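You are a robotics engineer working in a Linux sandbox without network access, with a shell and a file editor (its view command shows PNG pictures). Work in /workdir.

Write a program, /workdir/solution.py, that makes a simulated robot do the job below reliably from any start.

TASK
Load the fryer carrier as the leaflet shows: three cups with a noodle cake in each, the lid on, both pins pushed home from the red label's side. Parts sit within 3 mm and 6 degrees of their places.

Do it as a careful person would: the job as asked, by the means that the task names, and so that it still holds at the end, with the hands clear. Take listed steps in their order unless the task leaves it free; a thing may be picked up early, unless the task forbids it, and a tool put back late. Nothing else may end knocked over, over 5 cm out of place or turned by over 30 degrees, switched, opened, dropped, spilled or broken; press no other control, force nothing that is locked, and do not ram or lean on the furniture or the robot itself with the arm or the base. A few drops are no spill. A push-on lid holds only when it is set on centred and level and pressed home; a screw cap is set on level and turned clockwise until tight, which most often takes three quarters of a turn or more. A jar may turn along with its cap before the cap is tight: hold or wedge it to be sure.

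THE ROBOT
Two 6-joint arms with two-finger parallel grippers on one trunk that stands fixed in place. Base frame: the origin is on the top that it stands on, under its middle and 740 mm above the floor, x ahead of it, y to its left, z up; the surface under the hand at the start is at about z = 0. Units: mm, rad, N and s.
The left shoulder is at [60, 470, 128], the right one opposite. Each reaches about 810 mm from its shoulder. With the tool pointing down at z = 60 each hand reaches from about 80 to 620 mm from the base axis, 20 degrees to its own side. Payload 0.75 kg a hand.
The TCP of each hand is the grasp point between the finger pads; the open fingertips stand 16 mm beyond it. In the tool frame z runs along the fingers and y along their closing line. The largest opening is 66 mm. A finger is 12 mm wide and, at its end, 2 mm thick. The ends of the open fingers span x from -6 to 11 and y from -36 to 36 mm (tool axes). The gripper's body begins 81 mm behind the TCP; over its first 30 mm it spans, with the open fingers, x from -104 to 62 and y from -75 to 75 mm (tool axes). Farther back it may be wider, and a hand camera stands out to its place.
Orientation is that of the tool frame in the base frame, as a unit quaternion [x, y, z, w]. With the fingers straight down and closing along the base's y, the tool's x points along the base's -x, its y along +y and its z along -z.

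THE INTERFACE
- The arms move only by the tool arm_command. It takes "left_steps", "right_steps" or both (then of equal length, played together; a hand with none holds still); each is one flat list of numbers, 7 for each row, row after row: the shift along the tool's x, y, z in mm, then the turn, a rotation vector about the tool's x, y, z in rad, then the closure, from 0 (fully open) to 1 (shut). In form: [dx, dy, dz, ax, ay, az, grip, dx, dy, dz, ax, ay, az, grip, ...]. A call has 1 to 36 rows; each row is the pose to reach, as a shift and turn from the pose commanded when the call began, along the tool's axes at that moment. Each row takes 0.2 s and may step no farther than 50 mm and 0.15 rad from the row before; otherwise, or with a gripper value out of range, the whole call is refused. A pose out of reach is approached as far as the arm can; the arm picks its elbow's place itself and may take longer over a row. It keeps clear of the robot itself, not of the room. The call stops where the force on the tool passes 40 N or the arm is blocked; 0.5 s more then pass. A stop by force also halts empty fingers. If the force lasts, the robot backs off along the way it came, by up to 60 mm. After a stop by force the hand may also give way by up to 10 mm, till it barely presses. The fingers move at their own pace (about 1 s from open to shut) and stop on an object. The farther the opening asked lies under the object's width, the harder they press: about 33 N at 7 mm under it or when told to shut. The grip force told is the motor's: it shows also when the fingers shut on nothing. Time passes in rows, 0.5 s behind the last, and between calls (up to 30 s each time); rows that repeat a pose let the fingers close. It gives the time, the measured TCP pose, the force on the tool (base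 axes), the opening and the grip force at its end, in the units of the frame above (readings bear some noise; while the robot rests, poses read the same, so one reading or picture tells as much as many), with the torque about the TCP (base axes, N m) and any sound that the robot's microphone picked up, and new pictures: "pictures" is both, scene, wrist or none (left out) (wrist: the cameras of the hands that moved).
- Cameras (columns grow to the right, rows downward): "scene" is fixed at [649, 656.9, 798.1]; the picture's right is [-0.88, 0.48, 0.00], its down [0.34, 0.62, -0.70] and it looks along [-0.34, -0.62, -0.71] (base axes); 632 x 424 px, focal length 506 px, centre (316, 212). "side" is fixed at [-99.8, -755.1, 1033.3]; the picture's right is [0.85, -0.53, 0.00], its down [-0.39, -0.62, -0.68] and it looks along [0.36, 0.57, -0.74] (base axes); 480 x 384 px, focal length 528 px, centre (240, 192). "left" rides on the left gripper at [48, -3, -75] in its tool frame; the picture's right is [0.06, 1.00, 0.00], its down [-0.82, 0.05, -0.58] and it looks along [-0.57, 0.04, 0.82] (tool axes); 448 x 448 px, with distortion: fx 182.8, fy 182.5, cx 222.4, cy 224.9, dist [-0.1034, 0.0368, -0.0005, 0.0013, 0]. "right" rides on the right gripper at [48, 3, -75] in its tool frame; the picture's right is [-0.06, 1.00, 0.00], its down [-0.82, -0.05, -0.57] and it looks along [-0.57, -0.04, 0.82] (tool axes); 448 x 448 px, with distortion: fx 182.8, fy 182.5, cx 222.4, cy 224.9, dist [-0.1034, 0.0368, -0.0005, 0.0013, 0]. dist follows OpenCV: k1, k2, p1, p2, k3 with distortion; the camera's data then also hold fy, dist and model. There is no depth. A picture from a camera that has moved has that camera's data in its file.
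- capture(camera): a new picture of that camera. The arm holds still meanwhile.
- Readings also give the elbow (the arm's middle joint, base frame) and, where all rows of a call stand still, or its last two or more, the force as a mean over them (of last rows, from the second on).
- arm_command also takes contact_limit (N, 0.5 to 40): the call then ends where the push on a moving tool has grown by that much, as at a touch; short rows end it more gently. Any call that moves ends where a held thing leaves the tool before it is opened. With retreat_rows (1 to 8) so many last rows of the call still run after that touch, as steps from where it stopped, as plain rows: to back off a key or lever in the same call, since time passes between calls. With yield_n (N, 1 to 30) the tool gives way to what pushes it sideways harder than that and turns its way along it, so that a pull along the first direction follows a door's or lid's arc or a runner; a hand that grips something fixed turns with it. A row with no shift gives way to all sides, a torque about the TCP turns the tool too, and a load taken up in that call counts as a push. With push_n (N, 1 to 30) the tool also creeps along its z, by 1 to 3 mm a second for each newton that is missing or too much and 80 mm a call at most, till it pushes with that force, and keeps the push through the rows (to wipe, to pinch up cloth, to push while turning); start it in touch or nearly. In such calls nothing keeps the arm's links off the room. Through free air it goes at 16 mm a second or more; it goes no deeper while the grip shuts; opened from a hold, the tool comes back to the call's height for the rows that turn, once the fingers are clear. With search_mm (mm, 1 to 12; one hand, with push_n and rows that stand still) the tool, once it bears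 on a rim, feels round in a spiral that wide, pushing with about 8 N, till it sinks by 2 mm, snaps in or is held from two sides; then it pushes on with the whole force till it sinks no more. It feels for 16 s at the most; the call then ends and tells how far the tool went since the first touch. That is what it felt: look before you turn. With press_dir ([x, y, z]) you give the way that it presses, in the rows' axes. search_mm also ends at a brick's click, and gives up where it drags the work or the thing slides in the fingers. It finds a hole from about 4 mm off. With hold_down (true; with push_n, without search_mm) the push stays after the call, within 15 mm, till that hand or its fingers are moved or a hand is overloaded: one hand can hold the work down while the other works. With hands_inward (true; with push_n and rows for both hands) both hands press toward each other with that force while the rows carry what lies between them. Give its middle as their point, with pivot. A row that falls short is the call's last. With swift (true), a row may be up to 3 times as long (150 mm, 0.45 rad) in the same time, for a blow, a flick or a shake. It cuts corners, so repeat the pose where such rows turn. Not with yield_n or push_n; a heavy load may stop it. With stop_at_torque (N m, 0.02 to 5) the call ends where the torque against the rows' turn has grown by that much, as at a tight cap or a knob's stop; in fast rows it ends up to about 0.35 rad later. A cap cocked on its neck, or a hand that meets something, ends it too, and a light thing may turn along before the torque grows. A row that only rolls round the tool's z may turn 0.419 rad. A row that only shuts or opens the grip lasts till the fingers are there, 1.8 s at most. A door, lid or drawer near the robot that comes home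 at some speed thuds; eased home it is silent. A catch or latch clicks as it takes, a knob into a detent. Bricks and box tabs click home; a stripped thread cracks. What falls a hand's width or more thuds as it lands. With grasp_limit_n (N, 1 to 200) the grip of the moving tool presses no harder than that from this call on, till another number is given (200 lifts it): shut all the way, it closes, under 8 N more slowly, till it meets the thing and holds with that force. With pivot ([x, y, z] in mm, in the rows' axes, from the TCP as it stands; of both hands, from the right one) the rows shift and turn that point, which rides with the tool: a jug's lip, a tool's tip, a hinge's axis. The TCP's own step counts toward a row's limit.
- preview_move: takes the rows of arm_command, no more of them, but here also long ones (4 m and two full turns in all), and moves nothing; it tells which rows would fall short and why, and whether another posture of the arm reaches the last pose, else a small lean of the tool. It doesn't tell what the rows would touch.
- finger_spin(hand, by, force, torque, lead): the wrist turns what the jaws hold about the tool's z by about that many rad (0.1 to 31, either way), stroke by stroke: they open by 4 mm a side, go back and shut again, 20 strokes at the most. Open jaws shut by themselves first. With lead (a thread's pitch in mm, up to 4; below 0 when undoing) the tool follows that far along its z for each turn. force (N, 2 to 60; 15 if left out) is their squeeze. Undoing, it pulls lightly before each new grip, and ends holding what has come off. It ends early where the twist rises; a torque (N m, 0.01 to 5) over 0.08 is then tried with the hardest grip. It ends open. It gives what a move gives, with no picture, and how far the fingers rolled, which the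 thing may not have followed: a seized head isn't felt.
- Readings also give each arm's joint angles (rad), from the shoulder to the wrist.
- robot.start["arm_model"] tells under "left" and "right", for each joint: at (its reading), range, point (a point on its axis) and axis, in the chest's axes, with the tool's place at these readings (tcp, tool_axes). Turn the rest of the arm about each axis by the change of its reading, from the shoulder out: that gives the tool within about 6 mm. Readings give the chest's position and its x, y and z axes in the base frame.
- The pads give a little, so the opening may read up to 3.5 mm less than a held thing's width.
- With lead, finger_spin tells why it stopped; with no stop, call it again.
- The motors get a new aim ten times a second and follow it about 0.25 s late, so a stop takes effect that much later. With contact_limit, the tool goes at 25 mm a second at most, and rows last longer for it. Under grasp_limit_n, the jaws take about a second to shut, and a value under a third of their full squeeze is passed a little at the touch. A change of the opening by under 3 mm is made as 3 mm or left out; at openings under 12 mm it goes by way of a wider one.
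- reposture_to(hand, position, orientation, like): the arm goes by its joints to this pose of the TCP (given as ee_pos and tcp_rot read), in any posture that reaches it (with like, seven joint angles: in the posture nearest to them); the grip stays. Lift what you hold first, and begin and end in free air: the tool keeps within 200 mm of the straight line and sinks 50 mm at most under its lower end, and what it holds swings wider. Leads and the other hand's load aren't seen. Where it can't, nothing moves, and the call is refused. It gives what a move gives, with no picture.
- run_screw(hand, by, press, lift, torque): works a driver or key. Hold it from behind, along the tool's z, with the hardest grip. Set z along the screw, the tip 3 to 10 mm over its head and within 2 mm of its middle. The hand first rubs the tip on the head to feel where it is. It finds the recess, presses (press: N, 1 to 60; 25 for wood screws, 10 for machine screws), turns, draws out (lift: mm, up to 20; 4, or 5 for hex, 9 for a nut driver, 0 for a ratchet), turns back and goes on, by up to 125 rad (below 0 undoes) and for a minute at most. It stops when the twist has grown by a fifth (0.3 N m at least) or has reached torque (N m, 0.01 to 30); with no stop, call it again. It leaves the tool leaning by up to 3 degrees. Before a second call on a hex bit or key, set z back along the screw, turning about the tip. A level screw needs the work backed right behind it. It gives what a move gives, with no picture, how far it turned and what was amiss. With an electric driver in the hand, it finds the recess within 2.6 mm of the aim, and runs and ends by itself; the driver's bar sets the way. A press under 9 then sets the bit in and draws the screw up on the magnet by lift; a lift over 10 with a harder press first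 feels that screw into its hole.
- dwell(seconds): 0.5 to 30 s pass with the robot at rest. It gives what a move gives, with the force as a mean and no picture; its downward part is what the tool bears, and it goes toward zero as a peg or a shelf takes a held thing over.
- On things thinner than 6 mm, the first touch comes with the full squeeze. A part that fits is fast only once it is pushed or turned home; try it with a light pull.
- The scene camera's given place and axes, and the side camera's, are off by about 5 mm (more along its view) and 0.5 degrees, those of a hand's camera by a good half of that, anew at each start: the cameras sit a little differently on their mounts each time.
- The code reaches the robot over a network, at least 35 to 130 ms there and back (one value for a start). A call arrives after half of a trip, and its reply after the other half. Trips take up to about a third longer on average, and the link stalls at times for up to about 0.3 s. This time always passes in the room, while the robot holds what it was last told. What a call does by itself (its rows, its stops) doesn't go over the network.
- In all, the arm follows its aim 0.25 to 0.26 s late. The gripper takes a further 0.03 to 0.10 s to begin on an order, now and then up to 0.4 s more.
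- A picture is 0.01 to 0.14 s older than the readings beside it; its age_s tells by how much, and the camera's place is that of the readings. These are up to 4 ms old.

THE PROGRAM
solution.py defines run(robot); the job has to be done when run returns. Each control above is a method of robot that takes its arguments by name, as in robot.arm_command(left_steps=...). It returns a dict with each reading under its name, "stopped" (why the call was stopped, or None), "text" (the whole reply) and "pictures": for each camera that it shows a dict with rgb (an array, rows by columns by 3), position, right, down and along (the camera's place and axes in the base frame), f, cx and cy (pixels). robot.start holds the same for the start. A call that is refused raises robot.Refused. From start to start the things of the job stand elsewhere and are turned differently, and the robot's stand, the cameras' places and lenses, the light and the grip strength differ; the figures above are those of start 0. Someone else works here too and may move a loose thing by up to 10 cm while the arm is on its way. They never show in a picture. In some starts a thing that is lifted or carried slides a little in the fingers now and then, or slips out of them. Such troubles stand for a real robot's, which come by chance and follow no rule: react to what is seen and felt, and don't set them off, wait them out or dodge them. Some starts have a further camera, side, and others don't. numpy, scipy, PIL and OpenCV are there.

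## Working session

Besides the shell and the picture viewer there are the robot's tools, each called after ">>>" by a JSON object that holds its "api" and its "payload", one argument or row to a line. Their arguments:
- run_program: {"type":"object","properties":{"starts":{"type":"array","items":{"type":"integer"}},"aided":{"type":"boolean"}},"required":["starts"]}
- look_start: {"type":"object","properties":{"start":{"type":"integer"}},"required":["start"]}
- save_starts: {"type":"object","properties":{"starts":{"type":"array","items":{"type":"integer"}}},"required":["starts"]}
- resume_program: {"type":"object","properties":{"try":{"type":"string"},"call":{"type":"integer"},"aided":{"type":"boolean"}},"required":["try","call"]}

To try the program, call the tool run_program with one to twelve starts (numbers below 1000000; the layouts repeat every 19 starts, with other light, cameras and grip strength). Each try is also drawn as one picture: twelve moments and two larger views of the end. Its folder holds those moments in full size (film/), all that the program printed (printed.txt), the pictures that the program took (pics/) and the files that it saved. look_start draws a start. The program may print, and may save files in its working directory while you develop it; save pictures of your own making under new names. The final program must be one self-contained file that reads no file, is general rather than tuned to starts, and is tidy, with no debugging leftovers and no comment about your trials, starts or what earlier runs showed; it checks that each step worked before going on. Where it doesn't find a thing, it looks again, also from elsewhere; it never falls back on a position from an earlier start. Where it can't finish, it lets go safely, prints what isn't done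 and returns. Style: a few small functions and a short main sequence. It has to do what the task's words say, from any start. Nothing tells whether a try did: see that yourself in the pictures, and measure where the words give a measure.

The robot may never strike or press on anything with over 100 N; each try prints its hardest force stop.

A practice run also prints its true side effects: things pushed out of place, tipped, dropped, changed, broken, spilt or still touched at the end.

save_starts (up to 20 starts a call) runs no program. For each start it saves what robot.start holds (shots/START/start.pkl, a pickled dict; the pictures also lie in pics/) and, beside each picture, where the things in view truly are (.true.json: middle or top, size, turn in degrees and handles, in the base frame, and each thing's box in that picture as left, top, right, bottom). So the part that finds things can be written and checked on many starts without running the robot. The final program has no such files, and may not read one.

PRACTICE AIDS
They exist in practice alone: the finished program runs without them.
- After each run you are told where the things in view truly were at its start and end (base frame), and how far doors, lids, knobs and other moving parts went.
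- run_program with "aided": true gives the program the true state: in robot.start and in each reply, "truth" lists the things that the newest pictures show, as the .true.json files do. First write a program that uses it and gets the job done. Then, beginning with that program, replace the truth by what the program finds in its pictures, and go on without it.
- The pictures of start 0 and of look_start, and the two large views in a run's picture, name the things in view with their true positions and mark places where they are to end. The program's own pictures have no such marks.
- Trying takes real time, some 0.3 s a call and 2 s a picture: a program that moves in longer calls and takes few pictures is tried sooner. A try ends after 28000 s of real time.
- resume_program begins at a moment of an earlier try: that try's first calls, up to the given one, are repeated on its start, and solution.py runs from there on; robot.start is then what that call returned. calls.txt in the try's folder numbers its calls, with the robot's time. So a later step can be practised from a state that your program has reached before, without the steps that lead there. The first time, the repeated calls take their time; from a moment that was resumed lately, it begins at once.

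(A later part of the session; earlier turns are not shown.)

```bash
cd /workdir && cat src/p6_search.py src/p7_moves.py
```

```text
# ---------------------------------------------------------------- finding things

# Bearing from the left shoulder, radius and pitch; the right arm mirrors them.
LOOKOUTS = [(bearing, 220, 0.05) for bearing in (-0.05, -0.7, -1.35, -2.0)] \
    + [(bearing, 400, 0.25) for bearing in (-1.25, -0.85, -0.45, -0.05)]
# Back from a thing, aside of it, height, heading and pitch.
VANTAGES = ((30, 0, 200, 0, 0), (10, 30, 150, 1.2, 0), (10, -30, 150, -1.2, 0), (110, 0, 145, 0, 0.3),
            (50, 0, 145, 0.4, -0.1))
ALL_ROUND = [(75 * np.cos(heading), -75 * np.sin(heading), 145, heading, 0) for heading in np.linspace(-2.1, 2.1, 5)]
PARTS = (CARRIER, LID, CAKE, CUP, PIN)


def look_around(cell):
    """Pictures of the whole table, from places that differ a little each time."""
    views = []
    for arm in cell.arms:
        for bearing, radius, pitch in LOOKOUTS + RANDOM.uniform(-1, 1, (len(LOOKOUTS), 3)) * (0.06, 10, 0.03):
            facing = flat(*arm.shoulder[:2], 0, bearing * np.sign(arm.shoulder[1]))
            cell.go_above(arm, facing @ hand_down((radius, 0, 310), RANDOM.uniform(-0.2, 0.2), pitch))
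            views.append(cell.capture(arm))
        cell.park(arm)
    return views + [cell.capture(name) for name in cell.fixed_cameras]


def edge_support(view, kind, tilt, marks, yaws, step):
    """How well the kind's outline lies on edges, for each yaw and each place of its mark on a grid."""
    back, outline = inv(view.camera()), kind.outline(2000 * kind.resting(tilt)[2, :3])
    outline = outline[np.linspace(0, len(outline) - 1, 48).astype(int)]
    marks = np.float32(carry(back, marks))
    chosen = view.shows(marks)
    if kind.colour:
        coloured = ~chosen | (view.colour(kind.colour)[view.cells(marks)] > 0.6)
        patches = cv2.connectedComponents(np.uint8(np.pad(coloured, 1, constant_values=True)))[1]
        chosen &= coloured & (np.bincount(patches.ravel())[patches[1:-1, 1:-1]] * step ** 2 < 8000)
    support = np.zeros((len(yaws), *chosen.shape), np.float32)
    edges = view.edge_map(kind.layer, 2.5 if step < 6 else 4)
    batches = np.array_split(np.argwhere(chosen), 1 + chosen.sum() // 3000)
    for (k, yaw), batch in itertools.product(enumerate(yaws), batches):
        turn = (back @ flat(0, 0, 0, yaw) @ kind.resting(tilt))[:3, :3].T
        points = marks[*batch.T, None] + np.float32((outline[:, :3] - kind.mark) @ turn)
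        along = view.project(points + np.float32(outline[:, 3:] @ turn)) - view.project(points)
        direction = np.round(np.arctan2(along[..., 0], -along[..., 1]) / np.pi * 12).astype(int) % 12
        support[k, *batch.T] = edges[*view.cells(points), direction].mean(1)
    return np.maximum(support, 0) ** 2


def likely_spots(views, kind, tilt):
    """Rough spots on the table, first those that the views together speak for most."""
    step, mark = np.clip(kind.radius / 14, 4, 16), carry(kind.resting(tilt), kind.mark)
    marks = np.mgrid[-200:760:step, -620:620:step, :1][..., 0].T + (0, 0, mark[2])
    yaws = np.arange(12) * np.pi / 12 if tilt else kind.yaws(0, 1.2 * step / kind.radius)
    supports = (edge_support(view, kind, tilt, marks, yaws, step) for view in views)
    total = sum(maximum_filter(support, (1, 3, 3)) + 0.3 * support for support in supports)
    while total.max() > 0.01:
        k, *cell = np.unravel_index(total.argmax(), total.shape)
        yield flat(*marks[*cell, :2], 0, yaws[k]) @ flat(*-mark[:2])
        total[:, norm(marks - marks[*cell], axis=2) < 10 + kind.radius / 3] = 0


def shown_length(view, thing):
    """How many pixels of a thing's outline a view shows; much less where it cuts the outline off."""
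    local = inv(view.camera()) @ thing.pose()
    points, _, _, lengths, _ = view.strokes(local, thing.kind.outline(inv(local)[:3, 3]))
    shown = view.shows(points)
    return lengths @ shown * shown.mean() ** 2


def clearest(cell, views, thing):
    lengths = {view: shown_length(view, thing) for view in views if view.arm}
    least = max(40, 0.3 * max(lengths.values(), default=0))
    clear = sorted((view for view in lengths if lengths[view] > least), key=lengths.get, reverse=True)
    return [view for arm in cell.arms for view in [view for view in clear if view.arm is arm][:3 + 2 * thing.dropped]]


def is_bare(cell, thing, spot):
    """Whether the thing could be at the spot without being inside another."""
    together = [other for other in cell.things if {other.kind, thing.kind} == {CAKE, DISH}]
    return cell.room_for(thing.kind, spot, [thing, *together]) > -10


def confirm(cell, views, thing, spot):
    """Take the thing to be near the spot if the hands' clearest views agree; True if they leave no doubt.

    One that fell may lie on its side.
    """
    before, options = copy.deepcopy(vars(cell.belief)), []
    in_dish = any((abs((inv(dish.pose()) @ spot)[:2, 3]) < (122, 92)).all() for dish in cell.known(DISH))
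    spot = flat(*spot[:2, 3], DISH_FLOOR * in_dish, yaw_of(spot))
    thing.put(spot, 0, 0)
    views = clearest(cell, views, thing)
    for tilt, yaw in [(0, 0)] + [(LYING, k * np.pi / 6) for k in range(6)] * thing.dropped:
        thing.put(spot @ flat(0, 0, 0, yaw), 8 + thing.kind.radius / 20, 12 if tilt else 5, tilt)
        fits = [cell.observe(view, thing, 2, 1) for view in views]
        if sum(map(bool, fits)) > 0.4 * len(fits) and is_bare(cell, thing, thing.spot()):
            on_edges, length = sum(fit.score * fit.length for fit in fits), sum(fit.length for fit in fits)
            options.append((0.55 * length - on_edges, tilt, on_edges > GOOD * length + 40, dict(vars(cell.belief))))
        vars(cell.belief).update(copy.deepcopy(before))
    if not options:
        thing.lose()
        return False
    _, thing.tilt, sure, learnt = cheapest(options)
    vars(cell.belief).update(learnt)
    return sure


def looks_open(view, cup, end):
    """1 where an end of the cup shows the shiny inside, -1 where it shows the even mesh, 0 where it isn't seen."""
    face = inv(view.camera()) @ cup.pose() @ frame((0, 0, CUP_HEIGHT / 2), (0, end, 0)) @ flat(0, 0, CUP_HEIGHT / 2)
    eye, grid = inv(face)[:3, 3], np.mgrid[-24:25, -24:25, :1][..., 0].T
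    points, inside = carry(face, grid), norm(grid, axis=2) < 21
    if not (0.25 < eye[2] / norm(eye) < 0.98 and view.shows(points[inside]).all()):
        return 0
    light = cv2.GaussianBlur(view.lab()[..., 0][view.cells(points)], (0, 0), 2.5)[inside]
    return np.clip(2 * np.log(light.std() / light.mean() / 0.07 + 1e-9), -1, 1)


def examine(cell, thing):
    """Make sure of a thing from close by, and of which end of a fallen cup is the open one."""
    arm = cell.nearest_arm(thing.pose())
    views = [cell.capture(arm) for _ in visit(cell, arm, thing, ALL_ROUND if thing.dropped else VANTAGES)]
    if not confirm(cell, views, thing, thing.spot()):
        thing.lose()
    elif thing.dropped and thing.kind is CUP:
        if sum(looks_open(view, thing, 0) - looks_open(view, thing, np.pi) for view in views) < 0:
            thing.put(thing.spot() @ flat(0, 0, 0, np.pi), 2, 3, np.pi - thing.tilt)


def identify(cell, views, kinds):
    """Find the missing things of these kinds in the views."""
    for kind, tilt in itertools.product(kinds, (0, LYING)):
        spots, spare_tries = likely_spots(views, kind, tilt), 4
        for thing in [thing for thing in cell.missing(kind) if thing.dropped or not tilt]:
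            while spare_tries and not thing.found and (spot := next(spots, None)) is not None:
                if is_bare(cell, thing, spot):
                    if not confirm(cell, views, thing, spot) and thing.found:
                        examine(cell, thing)
                    spare_tries -= not thing.found


def search(cell, views, kinds):
    """Look, and look again from elsewhere, for the missing things of these kinds; returns the last views."""
    identify(cell, views, kinds if views else ())
    for again in (False, True):
        missing = [thing for kind in kinds for thing in cell.missing(kind)]
        for thing in missing:
            thing.lose(dropped=again)
        if missing:
            identify(cell, views := look_around(cell), kinds)
    if not cell.carrier.found:
        raise Setback("the carrier is not found")
    return views


def visit(cell, arm, thing, vantages=VANTAGES):
    """Take the hand to places that show a thing from several sides, and yield at each."""
    for back, aside, height, heading, pitch in vantages:
        centre = thing.pose()[:3, 3]
        radius = min(norm((centre - arm.shoulder)[:2]), 570) - back
        facing = flat(*arm.shoulder[:2], 0, arm.bearing(centre))
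        for dodge in ((0, 0), (0, 50), (0, -50), (-40, 80), (-40, -80), (0, 120), (0, -120)):
            pose = facing @ flat(*dodge) @ hand_down((radius, aside, height), heading, pitch)
            joints = arm.solve(pose)
            if joints is not None and cell.clearance(arm.hull(joints, OPEN)) > 25:
                cell.park(cell.other(arm))
                cell.travel(arm, pose)
                yield
                break


def calibrate(cell, arm):
    """Learn the arm's errors by looking at the carrier from several sides."""
    seen = [bool(cell.observe(cell.capture(arm), cell.carrier, 1, 0.5)) for _ in visit(cell, arm, cell.carrier)]
    if sum(seen) < 3 or not any(seen[-2:]):
        cell.carrier.lose()
        raise Setback("the carrier is not seen well")


# ---------------------------------------------------------------- choosing grasps

# Height and heading of the pinch on the part, the least and the most gap of fingers that hold it, the openings
# asked for around it and on it, the force limit, and the height over its seat at which the part is lined up.
Grasp = collections.namedtuple("Grasp", "height heading least most opening closing force entry")
GRASPS = {CUP: Grasp(33, 0, 49, 60, OPEN, 0, 22, 20), CAKE: Grasp(27, 0, 35, 42.8, OPEN, 41, 7.9, 46),
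          LID: Grasp(17, np.pi / 2, 10, 21, 40, 0, 200, 31), PIN: Grasp(1.5, 0, 12, 23, 31, 0, 200, 0)}
PINCH, TIPS = frame((2.5, 0, 10)), frame(FINGER[1] * (1, 0, 1))
PITCHES = (0.05, 0.25, 0.45, 0.62, 0.78, 0.9)
# A way to have a part at its goal, and a plan to pick a part up for that way.
Way = collections.namedtuple("Way", "cost arm grip spot tilt roll brace", defaults=(None, 0, 0, None))
Plan = collections.namedtuple("Plan", "cost way thing grip")


def grip_on(kind, pitch, reverse=False):
    """The tool's pose in the part's frame."""
    return hand_down((0, 0, GRASPS[kind].height), GRASPS[kind].heading + np.pi * reverse, pitch) @ inv(PINCH)


def cramp(arm, pose, hull):
    """How much the hand crowds the foot and the shoulder of its own arm."""
    foot = distance_to(hull, drum(108, 0, 98, *arm.shoulder[:2])).min()
    shoulder = norm((carry(pose, [(0, 50, -100), (0, -50, -100)]) - arm.shoulder)[:, :2], axis=1).min()
    return max(10 - foot, 0) / 3 + max(148 - shoulder, 0) / 2


def effort(cell, arm, pose, gap, ignore=(), lean=False):
    """How awkward a pose of the hand is; infinite where it can't be taken. With lean it may be tilted to reach."""
    stretch = arm.stretch(pose)
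    joints = arm.solve(pose) if 150 < stretch < STRETCH + (70 if lean else -5) and pose[2, 2] < -0.5 else None
    if joints is None or joints[4] < 0.2 or arm.solve(raised(pose, CRUISE - pose[2, 3]), joints) is None:
        return np.inf
    hull = arm.hull(joints, gap)
    room = min(cell.clearance(hull, ignore), carry(pose, HAND_BODY)[:, 2].min())
    if room < 1:
        return np.inf
    reach = max(stretch - 520, 0) / 30 + max(stretch - STRETCH, 0) / 4
    wrist = abs(joints[3]) + 4 * max(0.6 - joints[4], 0) + (joints[5] / 2.7) ** 6
    doubt = sum(2 * np.exp(-norm(joints - posture) ** 2 / 0.25) for posture in arm.troubled)
    return 10 / room + cramp(arm, pose, hull) + reach + wrist + doubt + np.arccos(-pose[2, 2])


def best_turn(cell, arm, thing, pose, grip, lean=False):
    """The easiest way to have the part at a pose with this grip: its effort, and the part's turn about its axis."""
    turns = [flat(0, 0, 0, 2 * np.pi * k / thing.kind.turns) for k in range(thing.kind.turns)]
    if lean and thing.kind is PIN:
        turns += [frame(turn=(roll, 0, 0)) for roll in (-0.2, -0.1, 0.1, 0.2)]
    gap = GRASPS[thing.kind].opening
    return cheapest((effort(cell, arm, pose @ turn @ grip, gap, [thing], lean) + 25 * abs(turn[2, 1]), turn)
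                    for turn in turns)


def holds_on(cell, kind):
    """Each arm with each grip that it may take on a part."""
    pitches = (-0.45, -0.25) * (kind is PIN) + PITCHES
    return [(arm, grip_on(kind, pitch, reverse)) for arm in cell.arms for pitch in pitches
            for reverse in {False, kind is PIN}]


def ways_to(cell, thing, spot, holds, tilt=0):
    pose = spot @ thing.kind.resting(tilt)
    ways = [Way(best_turn(cell, arm, thing, pose, grip)[0], arm, grip, spot, tilt) for arm, grip in holds]
    return [way for way in ways if way.cost < np.inf]


def plan_pick(cell, thing, pose, ways):
    best = Plan(np.inf, None, thing, None)
    for way in sorted(ways, key=lambda way: way.cost):
        if way.cost < best.cost:
            cost, turn = best_turn(cell, way.arm, thing, pose, way.grip, lean=True)
            best = cheapest([best, Plan(way.cost + cost, way, thing, turn @ way.grip)])
    return best


def free_spots(cell, thing):
    """Bare places for the part, first those that both arms reach best."""
    places = sorted(itertools.product(range(70, 500, 30), range(-300, 301, 30)),
                    key=lambda place: max(norm(place - arm.shoulder[:2]) for arm in cell.arms))
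    for place, yaw in itertools.product(places, thing.kind.yaws(0, np.pi / 4)):
        if cell.room_for(thing.kind, flat(*place, 0, yaw), [thing]) > 25:
            yield flat(*place, 0, yaw)


def plan_relay(cell, things, ways):
    """The pick that brings a part to a spot from which it can go one of the ways; its cost is that of both moves."""
    options, kind = [], things[0].kind
    for spot in itertools.islice(free_spots(cell, things[0]), 400):
        onward = plan_pick(cell, things[0], spot @ kind.resting(), ways).cost
        if onward < np.inf:
            there = ways_to(cell, things[0], spot, holds_on(cell, kind))
            plan = cheapest(plan_pick(cell, thing, thing.pose(), there) for thing in things)
            options.append(plan._replace(cost=plan.cost + onward))
        if len(options) >= 16:
            break
    return cheapest(options)


def plan_turn(cell, thing):
    """The pick that sets a tipped part upright or, where there is none, lays it so that there is."""
    holds = [(arm, grip_on(thing.kind, side * pitch)) for arm in cell.arms for side in (1, -1)
             for pitch in (0.62, 0.78, 0.95, LYING, 2.2, 2.5)]
    spots = list(itertools.islice(free_spots(cell, thing), 0, 40, 10))
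    upright, lying = [way for spot in spots for way in ways_to(cell, thing, spot, holds)], []
    plan = plan_pick(cell, thing, thing.pose(), upright)
    for spot, yaw in itertools.product(spots if plan.cost > 8 else (), thing.kind.yaws(LYING, np.pi / 3)):
        spot = spot @ flat(0, 0, 0, yaw)
        onward = plan_pick(cell, thing, spot @ thing.kind.resting(LYING), upright).cost
        if onward < 8:
            lying += [way._replace(cost=way.cost + onward) for way in ways_to(cell, thing, spot, holds, LYING)]
    return cheapest([plan, plan_pick(cell, thing, thing.pose(), lying)])


# ---------------------------------------------------------------- handling

def yellow_share(view, thing, height=CAKE_HEIGHT, radius=12):
    """How yellow the view is along a ring round a thing's upright."""
    ring = carry(inv(view.camera()) @ thing.pose(), circle(np.array((0, 0, height)), radius)[:, :3])
    shown = view.shows(ring)
    return view.colour("yellow")[view.cells(ring[shown])].mean() if shown.mean() > 0.5 else 0


def is_holding(arm, view):
    """The gap tells, but not of a cake: the fingers are not shut on it, which would crush it."""
    if arm.load.kind is CAKE:
        return yellow_share(view, arm.load) > 0.5
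    return GRASPS[arm.load.kind].least < arm.gap < GRASPS[arm.load.kind].most


def check_load(cell, arm, view, play=(0.4, 0.4, 0.4), sliding=3):
    """Measure how the part sits in the fingers: as grasped or slid down, unless a turn fits clearly better."""
    thing, guess, fits = arm.load, arm.pose() @ arm.grasped, []
    pinch, down = inv(arm.grasped) @ PINCH, np.r_[guess[2, :3], 0, 0, 0]
    for margin, cov in ((0, moved_spread(pinch, spread(play, (1, 0.7, 1))) + sliding ** 2 * np.outer(down, down)),
                        (0.12, moved_spread(pinch, spread((7, 0.4, 7), (1, 15, 1))))):
        pose, fit = cell.measure(view, thing, guess, cov)
        mostly_hidden = fit.length < 60
        if (not margin) if mostly_hidden else fit:
            fits.append((margin - fit.score, margin, inv(arm.pose()) @ pose))
    if not fits or not is_holding(arm, view):
        raise Setback(f"the {thing.kind.name} has slipped")
    _, turned, thing.seat = cheapest(fits)
    if turned or not sliding:
        arm.grasped = thing.seat


def look(cell, arm, thing, shift=4, degrees=2):
    """Check the hand's load and the place of a thing on the table in a new picture."""
    view = cell.capture(arm)
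    if arm.load:
        check_load(cell, arm, view)
    if shown_length(view, thing) > 5 and not (cell.observe(view, thing, shift, degrees)
                                              or cell.observe(view, thing, 12, 8)):
        thing.lose()
        raise Setback(f"the {thing.kind.name} is not where it was")
    return view


def lower(arm, pose, within=1.5):
    """Go down to a pose without overshooting it; False if the hand is held up."""
    if arm.pose()[2, 3] > pose[2, 3] + 12:
        arm.slide(raised(pose, 7), 6)
    for _ in range(4):
        arm.slide(pose, 4)
        if arm.pose()[2, 3] < pose[2, 3] + within:
            return True
    return False


def pick(cell, plan):
    arm, thing, grasp = plan.way.arm, plan.thing, GRASPS[plan.thing.kind]
    over = carry(thing.pose(), thing.kind.points)[:, 2].max() - (thing.pose() @ plan.grip @ PINCH)[2, 3] + 18
    cell.go_above(arm, thing.pose() @ plan.grip)
    arm.set_fingers(grasp.opening)
    planned = thing.pose()
    look(cell, arm, thing, 6, 4)
    arm.slide(raised(thing.pose() @ plan.grip, over + 15), 20)
    look(cell, arm, thing)
    pose = thing.pose() @ plan.grip
    moved = norm((thing.pose() - planned)[:3, 3])
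    if moved > 15 or moved > 3 and effort(cell, arm, pose, arm.gap, [thing], True) == np.inf:
        raise Setback(f"the {thing.kind.name} needs another grasp")
    arm.settle(raised(pose, over), (1.5, 1.5, 4))
    if not lower(arm, pose, 2):
        raise Setback(f"the hand doesn't get down to the {thing.kind.name}")
    arm.settle(pose, (2, 2, 2), 3)
    arm.set_fingers(grasp.closing, grasp.force)
    if not grasp.least < arm.gap < grasp.most:
        raise Setback(f"the {thing.kind.name} was missed")
    arm.load, arm.grasped = thing, twist(step_of(inv(arm.pose()) @ pose) * (1, 0, 1, 0, 1, 0)) @ inv(plan.way.grip)
    thing.attach(arm, arm.grasped)
    arm.setbacks = 0
    check_load(cell, arm, cell.capture(arm), (1.5, 0.4, 1), 0)
    arm.rise(pose[2, 3] + 40, 8)


def feel_in(arm, pose):
    """Go down to a pose just inside an opening, circling where the part is held up on the rim."""
    for radius in (2, 3.5):
        arm.slide(pose, 3)
        if arm.pose()[2, 3] > pose[2, 3] + 3.5:
            arm.wiggle(radius)
        if arm.pose()[2, 3] <= pose[2, 3] + 3.5:
            return True
    return False


def let_go(arm):
    grasp = GRASPS[arm.load.kind]
    arm.set_fingers(grasp.opening)
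    if grasp.most + 7 < arm.gap < grasp.opening - 5:
        arm.set_fingers(arm.gap - 3)
    arm.load = None
    arm.rise(arm.pose()[2, 3] + 65)


def put_down(cell, arm, spot, tilt=0):
    thing, pose = arm.load, spot @ arm.load.kind.resting(tilt)
    pose = pose @ best_turn(cell, arm, thing, pose, inv(thing.seat))[1]
    cell.go_above(arm, pose @ inv(thing.seat))
    arm.slide(raised(pose @ inv(thing.seat), 30), 15)
    with contextlib.suppress(Setback):
        check_load(cell, arm, cell.capture(arm))
    lower(arm, raised(pose @ inv(thing.seat), -0.5))
    thing.put(spot, 4, 3, tilt)
    let_go(arm)


def move(cell, plan):
    if not plan.way:
        raise Setback(f"no way to move the {plan.thing.kind.name}")
    pick(cell, plan)
    put_down(cell, plan.way.arm, plan.way.spot, plan.way.tilt)


def empty_hand(cell, arm):
    """Set the arm's load down on the nearest bare place."""
    if arm.load:
        spots = sorted(free_spots(cell, arm.load), key=lambda spot: norm((spot - arm.pose())[:2, 3]))
        for tilt, spot in itertools.product((0, LYING), spots):
            if cheapest(ways_to(cell, arm.load, spot, [(arm, inv(arm.load.seat))], tilt))[0] < 5:
                return put_down(cell, arm, spot, tilt)
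        raise Setback(f"no room to set the {arm.load.kind.name} down")


def stand_up(cell, thing):
    """Turn a part that fell until it is seen to stand upright."""
    for _ in range(4):
        examine(cell, thing)
        if not thing.found:
            break
        if not thing.tilt:
            thing.dropped = False
            return
        move(cell, plan_turn(cell, thing))
    raise Setback(f"the {thing.kind.name} doesn't stand upright")


def fetch(cell, kind, ways_for):
    """Get a part into a hand, held for one of the ways that ways_for(holds) gives; returns that way."""
    for arm in cell.arms:
        if arm.load and arm.load.kind is kind and not arm.load.dropped and arm.setbacks < 2:
            if ways := ways_for([(arm, inv(arm.load.seat))]):
                return cheapest(ways)
        empty_hand(cell, arm)
    loose = cell.loose(kind)
    for thing in loose:
        if thing.dropped:
            stand_up(cell, thing)
    ways = ways_for(holds_on(cell, kind))
    if not loose or not ways:
        raise Setback(f"the {kind.name}'s place is out of reach" if loose else f"no {kind.name} is found")
    plan = cheapest(plan_pick(cell, thing, thing.pose(), ways) for thing in loose)
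    if plan.cost > cheapest(ways).cost + 4 and (relay := plan_relay(cell, loose, ways))[0] + 1.5 < plan.cost:
        move(cell, relay)
        plan = plan_pick(cell, relay.thing, relay.thing.pose(), ways)
    if not plan.way:
        raise Setback(f"no way to reach the {kind.name}")
    pick(cell, plan)
    return plan.way
```

```bash
cd /workdir && cat src/p8_job.py
```

```text
# ---------------------------------------------------------------- the steps of the job

MIDDLE = (280, 0)
SHIFTS = [35 * np.array((np.cos(angle), np.sin(angle), 0)) for angle in np.arange(8) * np.pi / 4]


def pin_seat(y, depth=SHANK, roll=0):
    return frame((depth - 8 - PIN_TIP, y, HOLE), (roll, 0, 0))


def depth_of(seat):
    return seat[0, 3] + 8 + PIN_TIP


def seated(cell, kind, y):
    return next((thing for thing in cell.known(kind)
                 if thing.holder is cell.carrier and abs(thing.seat[1, 3] - y) < 20), None)


def is_in_place(cell, view, thing):
    """Whether the view shows a part at its seat; of a pin, it is noted how deep it is in."""
    if thing.kind is CAKE:
        return yellow_share(view, thing) > 0.5
    if thing.kind is PIN:
        pose, fit = cell.measure(view, thing, thing.pose(), spread((8, 1, 1), (12, 2, 2)))
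        if fit:
            thing.seat[0, 3] = (inv(cell.carrier.pose()) @ pose)[0, 3]
        return fit and yellow_share(view, thing, 0, 5) > 0.6
    pose, fit = cell.measure(view, thing, thing.pose(), spread(1.5, 1.5))
    off = step_of(inv(thing.pose()) @ pose)
    return fit and norm(off[:2]) < 5 and abs(off[2]) < 7 and norm(off[3:5]) < 0.1


def sits_at(cell, arm, thing, seat):
    """The view that shows a part at its seat in the carrier, or None. An arm that is given looks at once."""
    thing.attach(cell.carrier, seat)
    at_once, arm = [None] * bool(arm), arm or cell.nearest_arm(thing.pose())
    for _ in itertools.chain(at_once, visit(cell, arm, thing)):
        if is_in_place(cell, view := look(cell, arm, cell.carrier), thing):
            return view
    thing.lose()
    return None


def easiest(cell, pose, grips, gap, ignore=()):
    """Of some grips on a thing at this pose, the one that an arm takes best: its effort, the arm and the grip."""
    return cheapest((effort(cell, arm, pose @ grip, gap, ignore), arm, grip) for arm in cell.arms for grip in grips)


def approach(cell, arm, thing, grip, opening):
    """Bring the fingers close over a grip on a thing; returns where that grip is then seen to be."""
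    cell.go_above(arm, thing.pose() @ grip)
    arm.set_fingers(opening)
    look(cell, arm, thing)
    arm.slide(raised(thing.pose() @ grip, 30), 15)
    look(cell, arm, thing)
    arm.settle(raised(thing.pose() @ grip, 20), (1, 1, 2))
    return thing.pose() @ grip


def close_on(cell, arm, thing, grip, opening, closing=0, force=200):
    """Bring the open fingers down to a grip on a thing, and close them."""
    pose = approach(cell, arm, thing, grip, opening)
    lower(arm, raised(pose, 1), 1.5)
    arm.settle(pose, (1.5, 1.5, 0.9), 5)
    arm.set_fingers(closing, force)
    arm.send([np.zeros(6)] * 3)
    thing.loosen(4, 2)


def draw(cell, arm, thing, grip, shift):
    """Slide a thing along the table."""
    close_on(cell, arm, thing, grip, 40)
    arm.slide(frame(shift) @ arm.pose(), 4)
    thing.put(frame(shift) @ thing.spot(), 6, 4)
    arm.set_fingers(40)
    arm.rise(arm.pose()[2, 3] + 65)
    look(cell, arm, thing)


def coax_in(cell, cake, view):
    """While a cake is seen caught on its cup's rim, centre it between the fingers from one side after another."""
    headings = [0, np.pi / 2, np.pi / 4, 3 * np.pi / 4]
    while yellow_share(view, cake, RIM - CAKE_SEAT, 27) > 0.16:
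        if not headings:
            raise Setback("the cake is caught on the rim")
        over_rim = flat(0, cake.seat[1, 3], RIM + 10, headings.pop())
        grips = [over_rim @ hand_down((0, 0, 0), heading + aside, pitch) @ inv(PINCH)
                 for heading in (0, np.pi) for aside in (0, -0.3, 0.3) for pitch in PITCHES]
        cost, arm, grip = easiest(cell, cell.carrier.pose(), grips, OPEN)
        if cost < np.inf:
            close_on(cell, arm, cell.carrier, grip, OPEN, 46, GRASPS[CAKE].force)
            arm.set_fingers(OPEN)
            arm.rise(arm.pose()[2, 3] + 65)
            view = look(cell, arm, cell.carrier)
    return view


def off_centre(cell, view, cup):
    """Where the cake lies in the cup's frame, from matching a bright disc to what the rim leaves to be seen."""
    local = inv(view.camera()) @ cell.measure(view, cup, cup.pose(), spread(1, 0.2))[0]
    eye, grid = inv(local)[:3, 3], np.mgrid[-30:30.1:0.5, -30:30.1:0.5, 38:39][..., 0].T
    bright = view.colour("yellow") * view.lab(view.gains)[..., 0] ** 2
    top = cv2.remap(bright, np.float32(view.project(carry(local, grid))), None, cv2.INTER_CUBIC)
    at_rim = grid + (eye - grid) * (CUP_HEIGHT - grid[..., 2:]) / (eye - grid)[..., 2:]
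    shown, radius = norm(at_rim[..., :2], axis=2) < 24.7, norm(grid[..., :2], axis=2)
    slopes = zip(np.gradient(cv2.GaussianBlur(top, (0, 0), 1.4)), np.gradient(np.tanh((22.25 - radius) / 0.7)))
    match = sum(cv2.filter2D(seen * shown, -1, disc) for seen, disc in slopes)
    return grid[radius < 3.3][match[radius < 3.3].argmax()] * (1, 1, 0)


def drag_cake(cell, cake, cup, offset):
    """Draw a cake to its cup's middle with a light touch on its top; returns a new view of it."""
    grips = [hand_down(carry(cake.seat, (0, 0, CAKE_HEIGHT - 2.5)) + offset, heading, pitch) @ inv(TIPS)
             for heading in np.arange(12) * np.pi / 6 for pitch in PITCHES]
    cost, arm, grip = easiest(cell, cell.carrier.pose(), grips, 20, [cup, cake])
    if cost == np.inf:
        raise Setback("the cake's top is out of reach")
    pose = approach(cell, arm, cell.carrier, grip, 20)
    lower(arm, raised(pose, 5), 1)
    arm.slide(pose, 1.5)
    arm.slide(frame(-1.3 * cell.carrier.pose()[:3, :3] @ offset) @ arm.pose(), 0.7)
    arm.rise(pose[2, 3] + 75, 8)
    arm.set_fingers(OPEN)
    return look(cell, arm, cell.carrier)


def centre_cake(cell, y, view):
    """The fingers don't fit into the cup, so a cake falls the last bit and may land on the rim or by the wall."""
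    cake, cup = seated(cell, CAKE, y), seated(cell, CUP, y)
    view = coax_in(cell, cake, view)
    for allowed in (1.7, 1.7, 2, 2, 2.4, 2.4):
        offset = cup.seat[:3, :3] @ off_centre(cell, view, cup)
        if norm(offset) < allowed:
            return
        view = drag_cake(cell, cake, cup, offset)
    print("Not done: centring a cake in its cup")


def bring(cell, kind, seat):
    """Bring a cup, a cake or the lid to its seat and let go of it; returns the arm and the part."""
    lowest = cell.carrier.pose() @ raised(seat, 25 * (kind is CAKE))
    arm = fetch(cell, kind, functools.partial(ways_to, cell, Thing(Belief(), kind), lowest)).arm
    thing, entry = arm.load, GRASPS[kind].entry
    turn = best_turn(cell, arm, thing, lowest, inv(thing.seat))[1]

    def goal(above=0, aside=0):
        return cell.carrier.pose() @ flat(aside, 0, above) @ seat @ turn @ inv(thing.seat)

    cell.go_above(arm, goal(0, -70 * (kind is LID)))
    look(cell, arm, cell.carrier)
    if kind is LID:
        arm.slide(goal(max(entry + 10, arm.pose()[2, 3] - goal()[2, 3] - 15)), 15)
    arm.slide(goal(entry + 10), 15)
    look(cell, arm, cell.carrier)
    arm.settle(goal(entry), (0.8, 0.8, 2.5), 10)
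    cell.carrier.loosen(1, 0.5)
    if kind is CAKE:
        release = goal(RIM + 5 - carry(goal(), hand_points(42))[:, 2].min())
        arrived = lower(arm, release, 3) and arm.settle(release, (1.2, 1.2, 2), 5)
        arrived = arrived or norm(gap_between(release, arm.pose())[:3]) < 3
    else:
        arrived = feel_in(arm, goal(entry - 13)) and lower(arm, goal(-1), 3)
        check_load(cell, arm, cell.capture(arm))
        arrived = arrived and (inv(cell.carrier.pose()) @ thing.pose())[2, 3] < seat[2, 3] + 4
    if not arrived:
        raise Setback(f"the {kind.name} doesn't go in")
    thing.attach(cell.carrier, seat @ turn)
    let_go(arm)
    return arm, thing


def set_in(cell, kind, y, height):
    """Fill a seat, unless a part that got away already sits in it."""
    seat = flat(0, y, height)
    stray = seated(cell, kind, y) or next(iter(cell.missing(kind)), None)
    view = stray and sits_at(cell, None, stray, seat)
    view = view or sits_at(cell, *bring(cell, kind, seat), seat)
    if not view:
        raise Setback(f"the {kind.name} doesn't sit in its place")
    if kind is CAKE:
        centre_cake(cell, y, view)


def braces(cell, arm, y):
    """Ways to press the shut fingers on the lid, the nearer to the post the better: cost, pose and hull."""
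    options = []
    points = [(0, along, RIM + (31 if abs(along) < 28 else 4)) for along in (-75, -42, -15, 15, 42, 75)]
    for point, heading, pitch in itertools.product(points, np.arange(12) * np.pi / 6, (0.2, 0.45, 0.65, 0.85)):
        grip = hand_down(point, heading, pitch) @ inv(TIPS)
        cost = effort(cell, arm, cell.carrier.pose() @ raised(grip, 8), 0) + ((point[1] - y) / 68) ** 2
        if cost < np.inf and (joints := arm.solve(cell.carrier.pose() @ grip)) is not None:
            options.append((cost, grip, arm.hull(joints, 0)))
    return sorted(options, key=lambda option: option[0])


def ways_to_post(cell, y, holds):
    """Ways to feed a pin into the post while the other hand holds the carrier down."""
    ways, braces_of, gap = [], functools.cache(lambda arm: braces(cell, arm, y)), GRASPS[PIN].opening
    for (arm, grip), roll in itertools.product(holds, (0, -0.25, 0.25)):
        poses = [cell.carrier.pose() @ raised(pin_seat(y, depth, roll), up) @ grip
                 for depth, up in ((20, 0), (-12, 0), (-12, 70))]
        cost = max(effort(cell, arm, pose, gap, cell.known(PIN)) for pose in poses)
        cost += 6 * abs(roll) + 3 * (grip[0, 0] > 0)
        if cost < np.inf:
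            hull, best = np.vstack([arm.hull(arm.solve(pose), gap) for pose in poses]), (np.inf,)
            for more, hold, other_hull in braces_of(cell.other(arm)):
                room = room_between(hull, other_hull) if more < best[0] else 0
                best = cheapest([best, (more + 10 / room if room > 1 else np.inf, hold)])
            ways += [Way(cost + best[0], arm, grip, roll=roll, brace=best[1])] if best[0] < np.inf else []
    return ways


def brace(cell, arm, grip):
    """Hold the carrier down by pressing the shut fingers on the lid."""
    cell.go_above(arm, cell.carrier.pose() @ grip)
    look(cell, arm, cell.carrier)
    arm.set_fingers(0, 10)
    pose = cell.carrier.pose() @ grip
    arm.slide(raised(pose, 45), 15)
    arm.settle(raised(pose, 35), (3, 3, 5))
    arm.bracing = True
    lower(arm, pose, 2)
    arm.send([np.zeros(6)] * 10, push_n=25, hold_down=True, press_dir=[float(v) for v in -arm.pose()[2, :3]])
    cell.carrier.loosen(6, 1.5)


def unbrace(arm):
    if arm.bracing:
        arm.bracing = False
        arm.rise(CRUISE - 10)
        arm.set_fingers(OPEN)


def touch_hole(arm, goal):
    """Bring the pin's tip to the mouth of its hole; where it drifts on the last bit, allow for that and try again."""
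    tip, aside = carry(arm.load.seat, (PIN_TIP, 0, 0)), np.zeros(3)
    for _ in range(4):
        arm.settle(goal(-2.5), (1.2, 1.2, 0.8), 6, tip)
        arm.slide(frame(aside) @ goal(0.3), 3)
        miss, along = carry(goal(0), tip) - carry(arm.pose(), tip), arm.load.pose()[:3, 0]
        miss -= miss @ along * along
        if norm(miss) < 1.1:
            break
        aside += 0.5 * miss


def feed_pin(cell, arm, y, roll, lift):
    """Push the pin at its hole for as long as it advances, giving way up and down; returns how deep it got.

    Its tip is aimed higher by lift, and then also tilted up, as a pin that droops in the fingers needs.
    """
    seat, depths, tip = arm.load.seat, [], flat(PIN_TIP, 0)
    tilt = tip @ frame(turn=(0, -0.016 * max(lift, 0), 0)) @ inv(tip)

    def goal(depth):
        return cell.carrier.pose() @ raised(pin_seat(y, depth, roll), lift) @ tilt @ inv(seat)

    def reached():
        return depth_of(inv(cell.carrier.pose()) @ arm.pose() @ seat)

    touch_hole(arm, goal)
    while True:
        for _ in range(2):
            arm.slide(goal(reached() + 3), 3)
        upward = cell.reply[arm.side + "_force"][2]
        lift += 0.3 * (np.clip(upward, -9, 9) - np.clip(upward, -4, 4))
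        look(cell, arm, cell.carrier)
        depths.append(reached())
        if norm(step_of(inv(seat) @ arm.load.seat)[3:]) > 0.25:
            raise Setback("the pin has turned in the fingers")
        missed = len(depths) > 1 and depths[-1] < 1.5
        if missed or depths[-1] > 18 or len(depths) > 3 and depths[-1] < depths[-4] + 2.5:
            return depths[-1]


def look_across(cell, arm):
    """Measure the held pin's height and slope, which its own hand's camera tells badly, with the other camera."""
    view, pin = cell.capture(cell.other(arm)), arm.load
    if shown_length(view, pin) > 40 and cell.observe(view, cell.carrier, 1, 0.5):
        pose, fit = cell.measure(view, pin, pin.pose(), spread((1.5, 0.4, 2.5), (2, 5, 0.5)))
        if fit:
            pin.seat = inv(arm.pose()) @ pose


def draw_back(cell, arm):
    depth = depth_of(inv(cell.carrier.pose()) @ arm.pose() @ arm.grasped)
    arm.settle(flat(*cell.carrier.pose()[:2, 0] * -max(1.5 * depth + 9, 1)) @ arm.pose(), 2.5, 5)


def insert_pin(cell, arm, y, roll):
    """Put the pin so far into its post that the gripper can span its head and the post."""
    def before_hole(distance):
        return cell.carrier.pose() @ pin_seat(y, -distance, roll) @ inv(arm.load.seat)

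    cell.go_above(arm, before_hole(12))
    look(cell, arm, cell.carrier)
    arm.slide(raised(before_hole(12), 12), 15)
    arm.slide(before_hole(9), 3)
    for lift in (0, 2, -2, 4, 1, -4, 6):
        look(cell, arm, cell.carrier)
        look_across(cell, arm)
        try:
            depth = feed_pin(cell, arm, y, roll, lift)
        except Setback:
            draw_back(cell, arm)
            raise
        if depth > 15:
            arm.load.attach(cell.carrier, pin_seat(y, depth, roll))
            return let_go(arm)
        draw_back(cell, arm)
    raise Setback("the pin doesn't go in")


def pull_pin(cell, pin, y):
    """Take out a pin that is not far enough in to be squeezed home, and lay it down."""
    ways = ways_to_post(cell, y, holds_on(cell, PIN))
    if not ways:
        raise Setback("a pin is out of reach")
    way = cheapest(ways)
    brace(cell, cell.other(way.arm), way.brace)
    close_on(cell, way.arm, cell.carrier, pin_seat(y, depth_of(pin.seat), way.roll) @ way.grip, GRASPS[PIN].opening)
    way.arm.load, way.arm.grasped = pin, inv(way.grip)
    pin.attach(way.arm, way.arm.grasped)
    draw_back(cell, way.arm)
    cell.park(way.arm)
    unbrace(cell.other(way.arm))
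    empty_hand(cell, way.arm)


def end_grips(skew=0):
    """Grips that close along a pin, with the fingertips just over its shank."""
    return [frame(turn=(roll, 0, 0)) @ frame(turn=(0, skew, 0)) @ hand_down((0, 0, 3), heading) @ frame((-3.5, 0, -16))
            for roll in np.linspace(-0.75, 0.75, 11) for heading in (-np.pi / 2, np.pi / 2)]


def plan_squeeze(cell, y, depth):
    """The arm and its grip on the carrier with one finger on the pin's head and one behind the post."""
    middle = flat(8 - (16 + PIN_HEAD + PIN_TIP - depth) / 2, y, HOLE)
    return easiest(cell, cell.carrier.pose(), [middle @ grip for grip in end_grips(-0.11)], OPEN, cell.known(PIN))


def squeeze_pin(cell, pin, y):
    """Push the pin home; the fingers' gap and a picture tell that it is."""
    cost, arm, grip = plan_squeeze(cell, y, depth_of(pin.seat))
    if cost == np.inf:
        raise Setback("a pin is out of reach")
    close_on(cell, arm, cell.carrier, grip, OPEN)
    gap = arm.gap
    arm.set_fingers(min(gap + 12, OPEN))
    arm.rise(arm.pose()[2, 3] + 45, 8)
    if not (sits_at(cell, arm, pin, pin_seat(y)) and 38 < gap < 41.5 and depth_of(pin.seat) > SHANK - 2):
        raise Setback("the pin is not home")


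def pin_effort(cell, posts, shift):
    """How awkward the worst of these posts, or of the loose pins, would be with the carrier shifted."""
    cell.belief.state[cell.carrier.slot] += shift
    pose, riders = cell.carrier.pose(), [thing for thing in cell.things if cell.carrier in (thing, thing.holder)]
    cost, holds = np.inf, holds_on(cell, PIN)
    if not any(shift) or cell.room_for(CARRIER, pose, riders) > 8:
        costs = [plan_pick(cell, pin, pin.pose(), [Way(0, *hold) for hold in holds]).cost for pin in cell.loose(PIN)]
        for y in posts:
            feeding = 0 if seated(cell, PIN, y) else cheapest(ways_to_post(cell, y, holds))[0]
            costs.append(feeding + plan_squeeze(cell, y, 20)[0])
        cost = min(max(costs), 100 + norm(pose[:2, 3] - MIDDLE))
    cell.belief.state[cell.carrier.slot] -= shift
    return cost


def ease_carrier(cell, posts):
    """Where a post can't be worked on well, draw the carrier a little way by the lid's knob."""
    cost, lid = pin_effort(cell, posts, np.zeros(3)), seated(cell, LID, 0)
    if cost < (100 if cell.carrier_drawn else 15):
        return
    eased, shift = cheapest((pin_effort(cell, posts, shift), shift) for shift in SHIFTS)
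    if eased + 2 < cost:
        ways = ways_to(cell, lid, raised(frame(shift) @ lid.pose(), 10), holds_on(cell, LID))
        plan = plan_pick(cell, lid, lid.pose(), ways)
        if not plan.way:
            raise Setback("the carrier can't be drawn nearer")
        draw(cell, plan.way.arm, cell.carrier, lid.seat @ plan.grip, shift)
        cell.carrier_drawn = True


def ease_pin(cell, pin):
    """Where the fingers have no room beside a loose pin, draw it into the open by the ends of its head."""
    pose, ways = pin.pose(), [Way(0, *hold) for hold in holds_on(cell, PIN)]
    cost, room, options = plan_pick(cell, pin, pose, ways).cost, min(cell.room_for(PIN, pose, [pin]), 5), []
    for shift in SHIFTS * bool(cost > 20):
        if all(cell.room_for(PIN, frame(share * shift) @ pose, [pin]) > room for share in (0.3, 0.6, 1)):
            drawing, arm, grip = easiest(cell, pose, end_grips(), 40, [pin])
            drawing = max(drawing, effort(cell, arm, frame(shift) @ pose @ grip, 40, [pin]))
            options.append((drawing + plan_pick(cell, pin, frame(shift) @ pose, ways).cost, arm, pin, grip, shift))
    if cheapest(options)[0] < cost:
        draw(cell, *cheapest(options)[1:])


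def lock(cell, y):
    for arm in cell.arms:
        empty_hand(cell, arm)
    if cell.missing(PIN) and not seated(cell, PIN, y):
        sits_at(cell, None, cell.missing(PIN)[0], pin_seat(y, 24))
    if seated(cell, PIN, y) and depth_of(seated(cell, PIN, y).seat) < 14:
        pull_pin(cell, seated(cell, PIN, y), y)
    for pin in cell.loose(PIN):
        ease_pin(cell, pin)
    ease_carrier(cell, [post for post in POSTS if post >= y])
    if not seated(cell, PIN, y):
        way = fetch(cell, PIN, functools.partial(ways_to_post, cell, y))
        brace(cell, cell.other(way.arm), way.brace)
        insert_pin(cell, way.arm, y, way.roll)
        cell.park(way.arm)
        unbrace(cell.other(way.arm))
    squeeze_pin(cell, seated(cell, PIN, y), y)


def get_ready(cell):
    """Find everything, and calibrate both arms on the carrier."""
    for thing in cell.things:
        thing.lose()
    views = search(cell, [], (CARRIER,))
    identify(cell, views, (LEAFLET,))
    for arm in cell.arms:
        calibrate(cell, arm)
    identify(cell, views, (LEAFLET, DISH))
    search(cell, views, PARTS)


def clear_hand(cell, arm):
    """Lift the hand clear, letting go of anything but a load that it holds well."""
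    unbrace(arm)
    for height, wider in ((0, 15), (CRUISE + 40, OPEN)):
        arm.rise(height)
        if arm.load and not is_holding(arm, cell.capture(arm)):
            arm.load.lose(dropped=True)
            arm.load = None
        if not arm.load and arm.gap < OPEN - 5:
            arm.set_fingers(min(arm.gap + wider, OPEN))


def recover(cell):
    """Get the hands clear and look for whatever has been lost."""
    cell.moved_last.troubled.append(cell.moved_last.joints)
    for arm in sorted(cell.arms, key=lambda arm: arm.bracing):
        arm.setbacks += 1
        clear_hand(cell, arm)
    search(cell, [cell.capture(arm) for arm in cell.arms], PARTS)


def withdraw(cell):
    for arm in cell.arms:
        empty_hand(cell, arm)
        cell.park(arm)


def works(cell, step, *arguments):
    try:
        step(cell, *arguments)
    except (Setback, cell.robot.Refused, np.linalg.LinAlgError) as trouble:
        print("Setback:", trouble)
        return False
    return True


def attempt(cell, step, *arguments):
    """Try a step until it works, recovering in between; False if it never does."""
    for _ in range(7):
        if works(cell, step, *arguments):
            return True
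        if not any(works(cell, recover) for _ in range(3)):
            break
    return False


def run(robot):
    cell = Cell(robot)
    for arm in cell.arms:
        find_fingers(cell, arm, View(robot.start["pictures"][arm.side], arm))
    steps = [("finding the parts", get_ready),
             *[(f"cup {k}", set_in, CUP, y, FLOOR) for k, y in enumerate(WELLS, 1)],
             *[(f"cake {k}", set_in, CAKE, y, CAKE_SEAT) for k, y in enumerate(WELLS, 1)],
             ("lid", set_in, LID, 0, RIM),
             *[(f"pin {k}", lock, y) for k, y in enumerate(POSTS, 1)]]
    while steps and attempt(cell, *steps[0][1:]):
        print("Done:", steps.pop(0)[0])
    if steps:
        print("Not done:", ", ".join(step[0] for step in steps))
    attempt(cell, withdraw)
```

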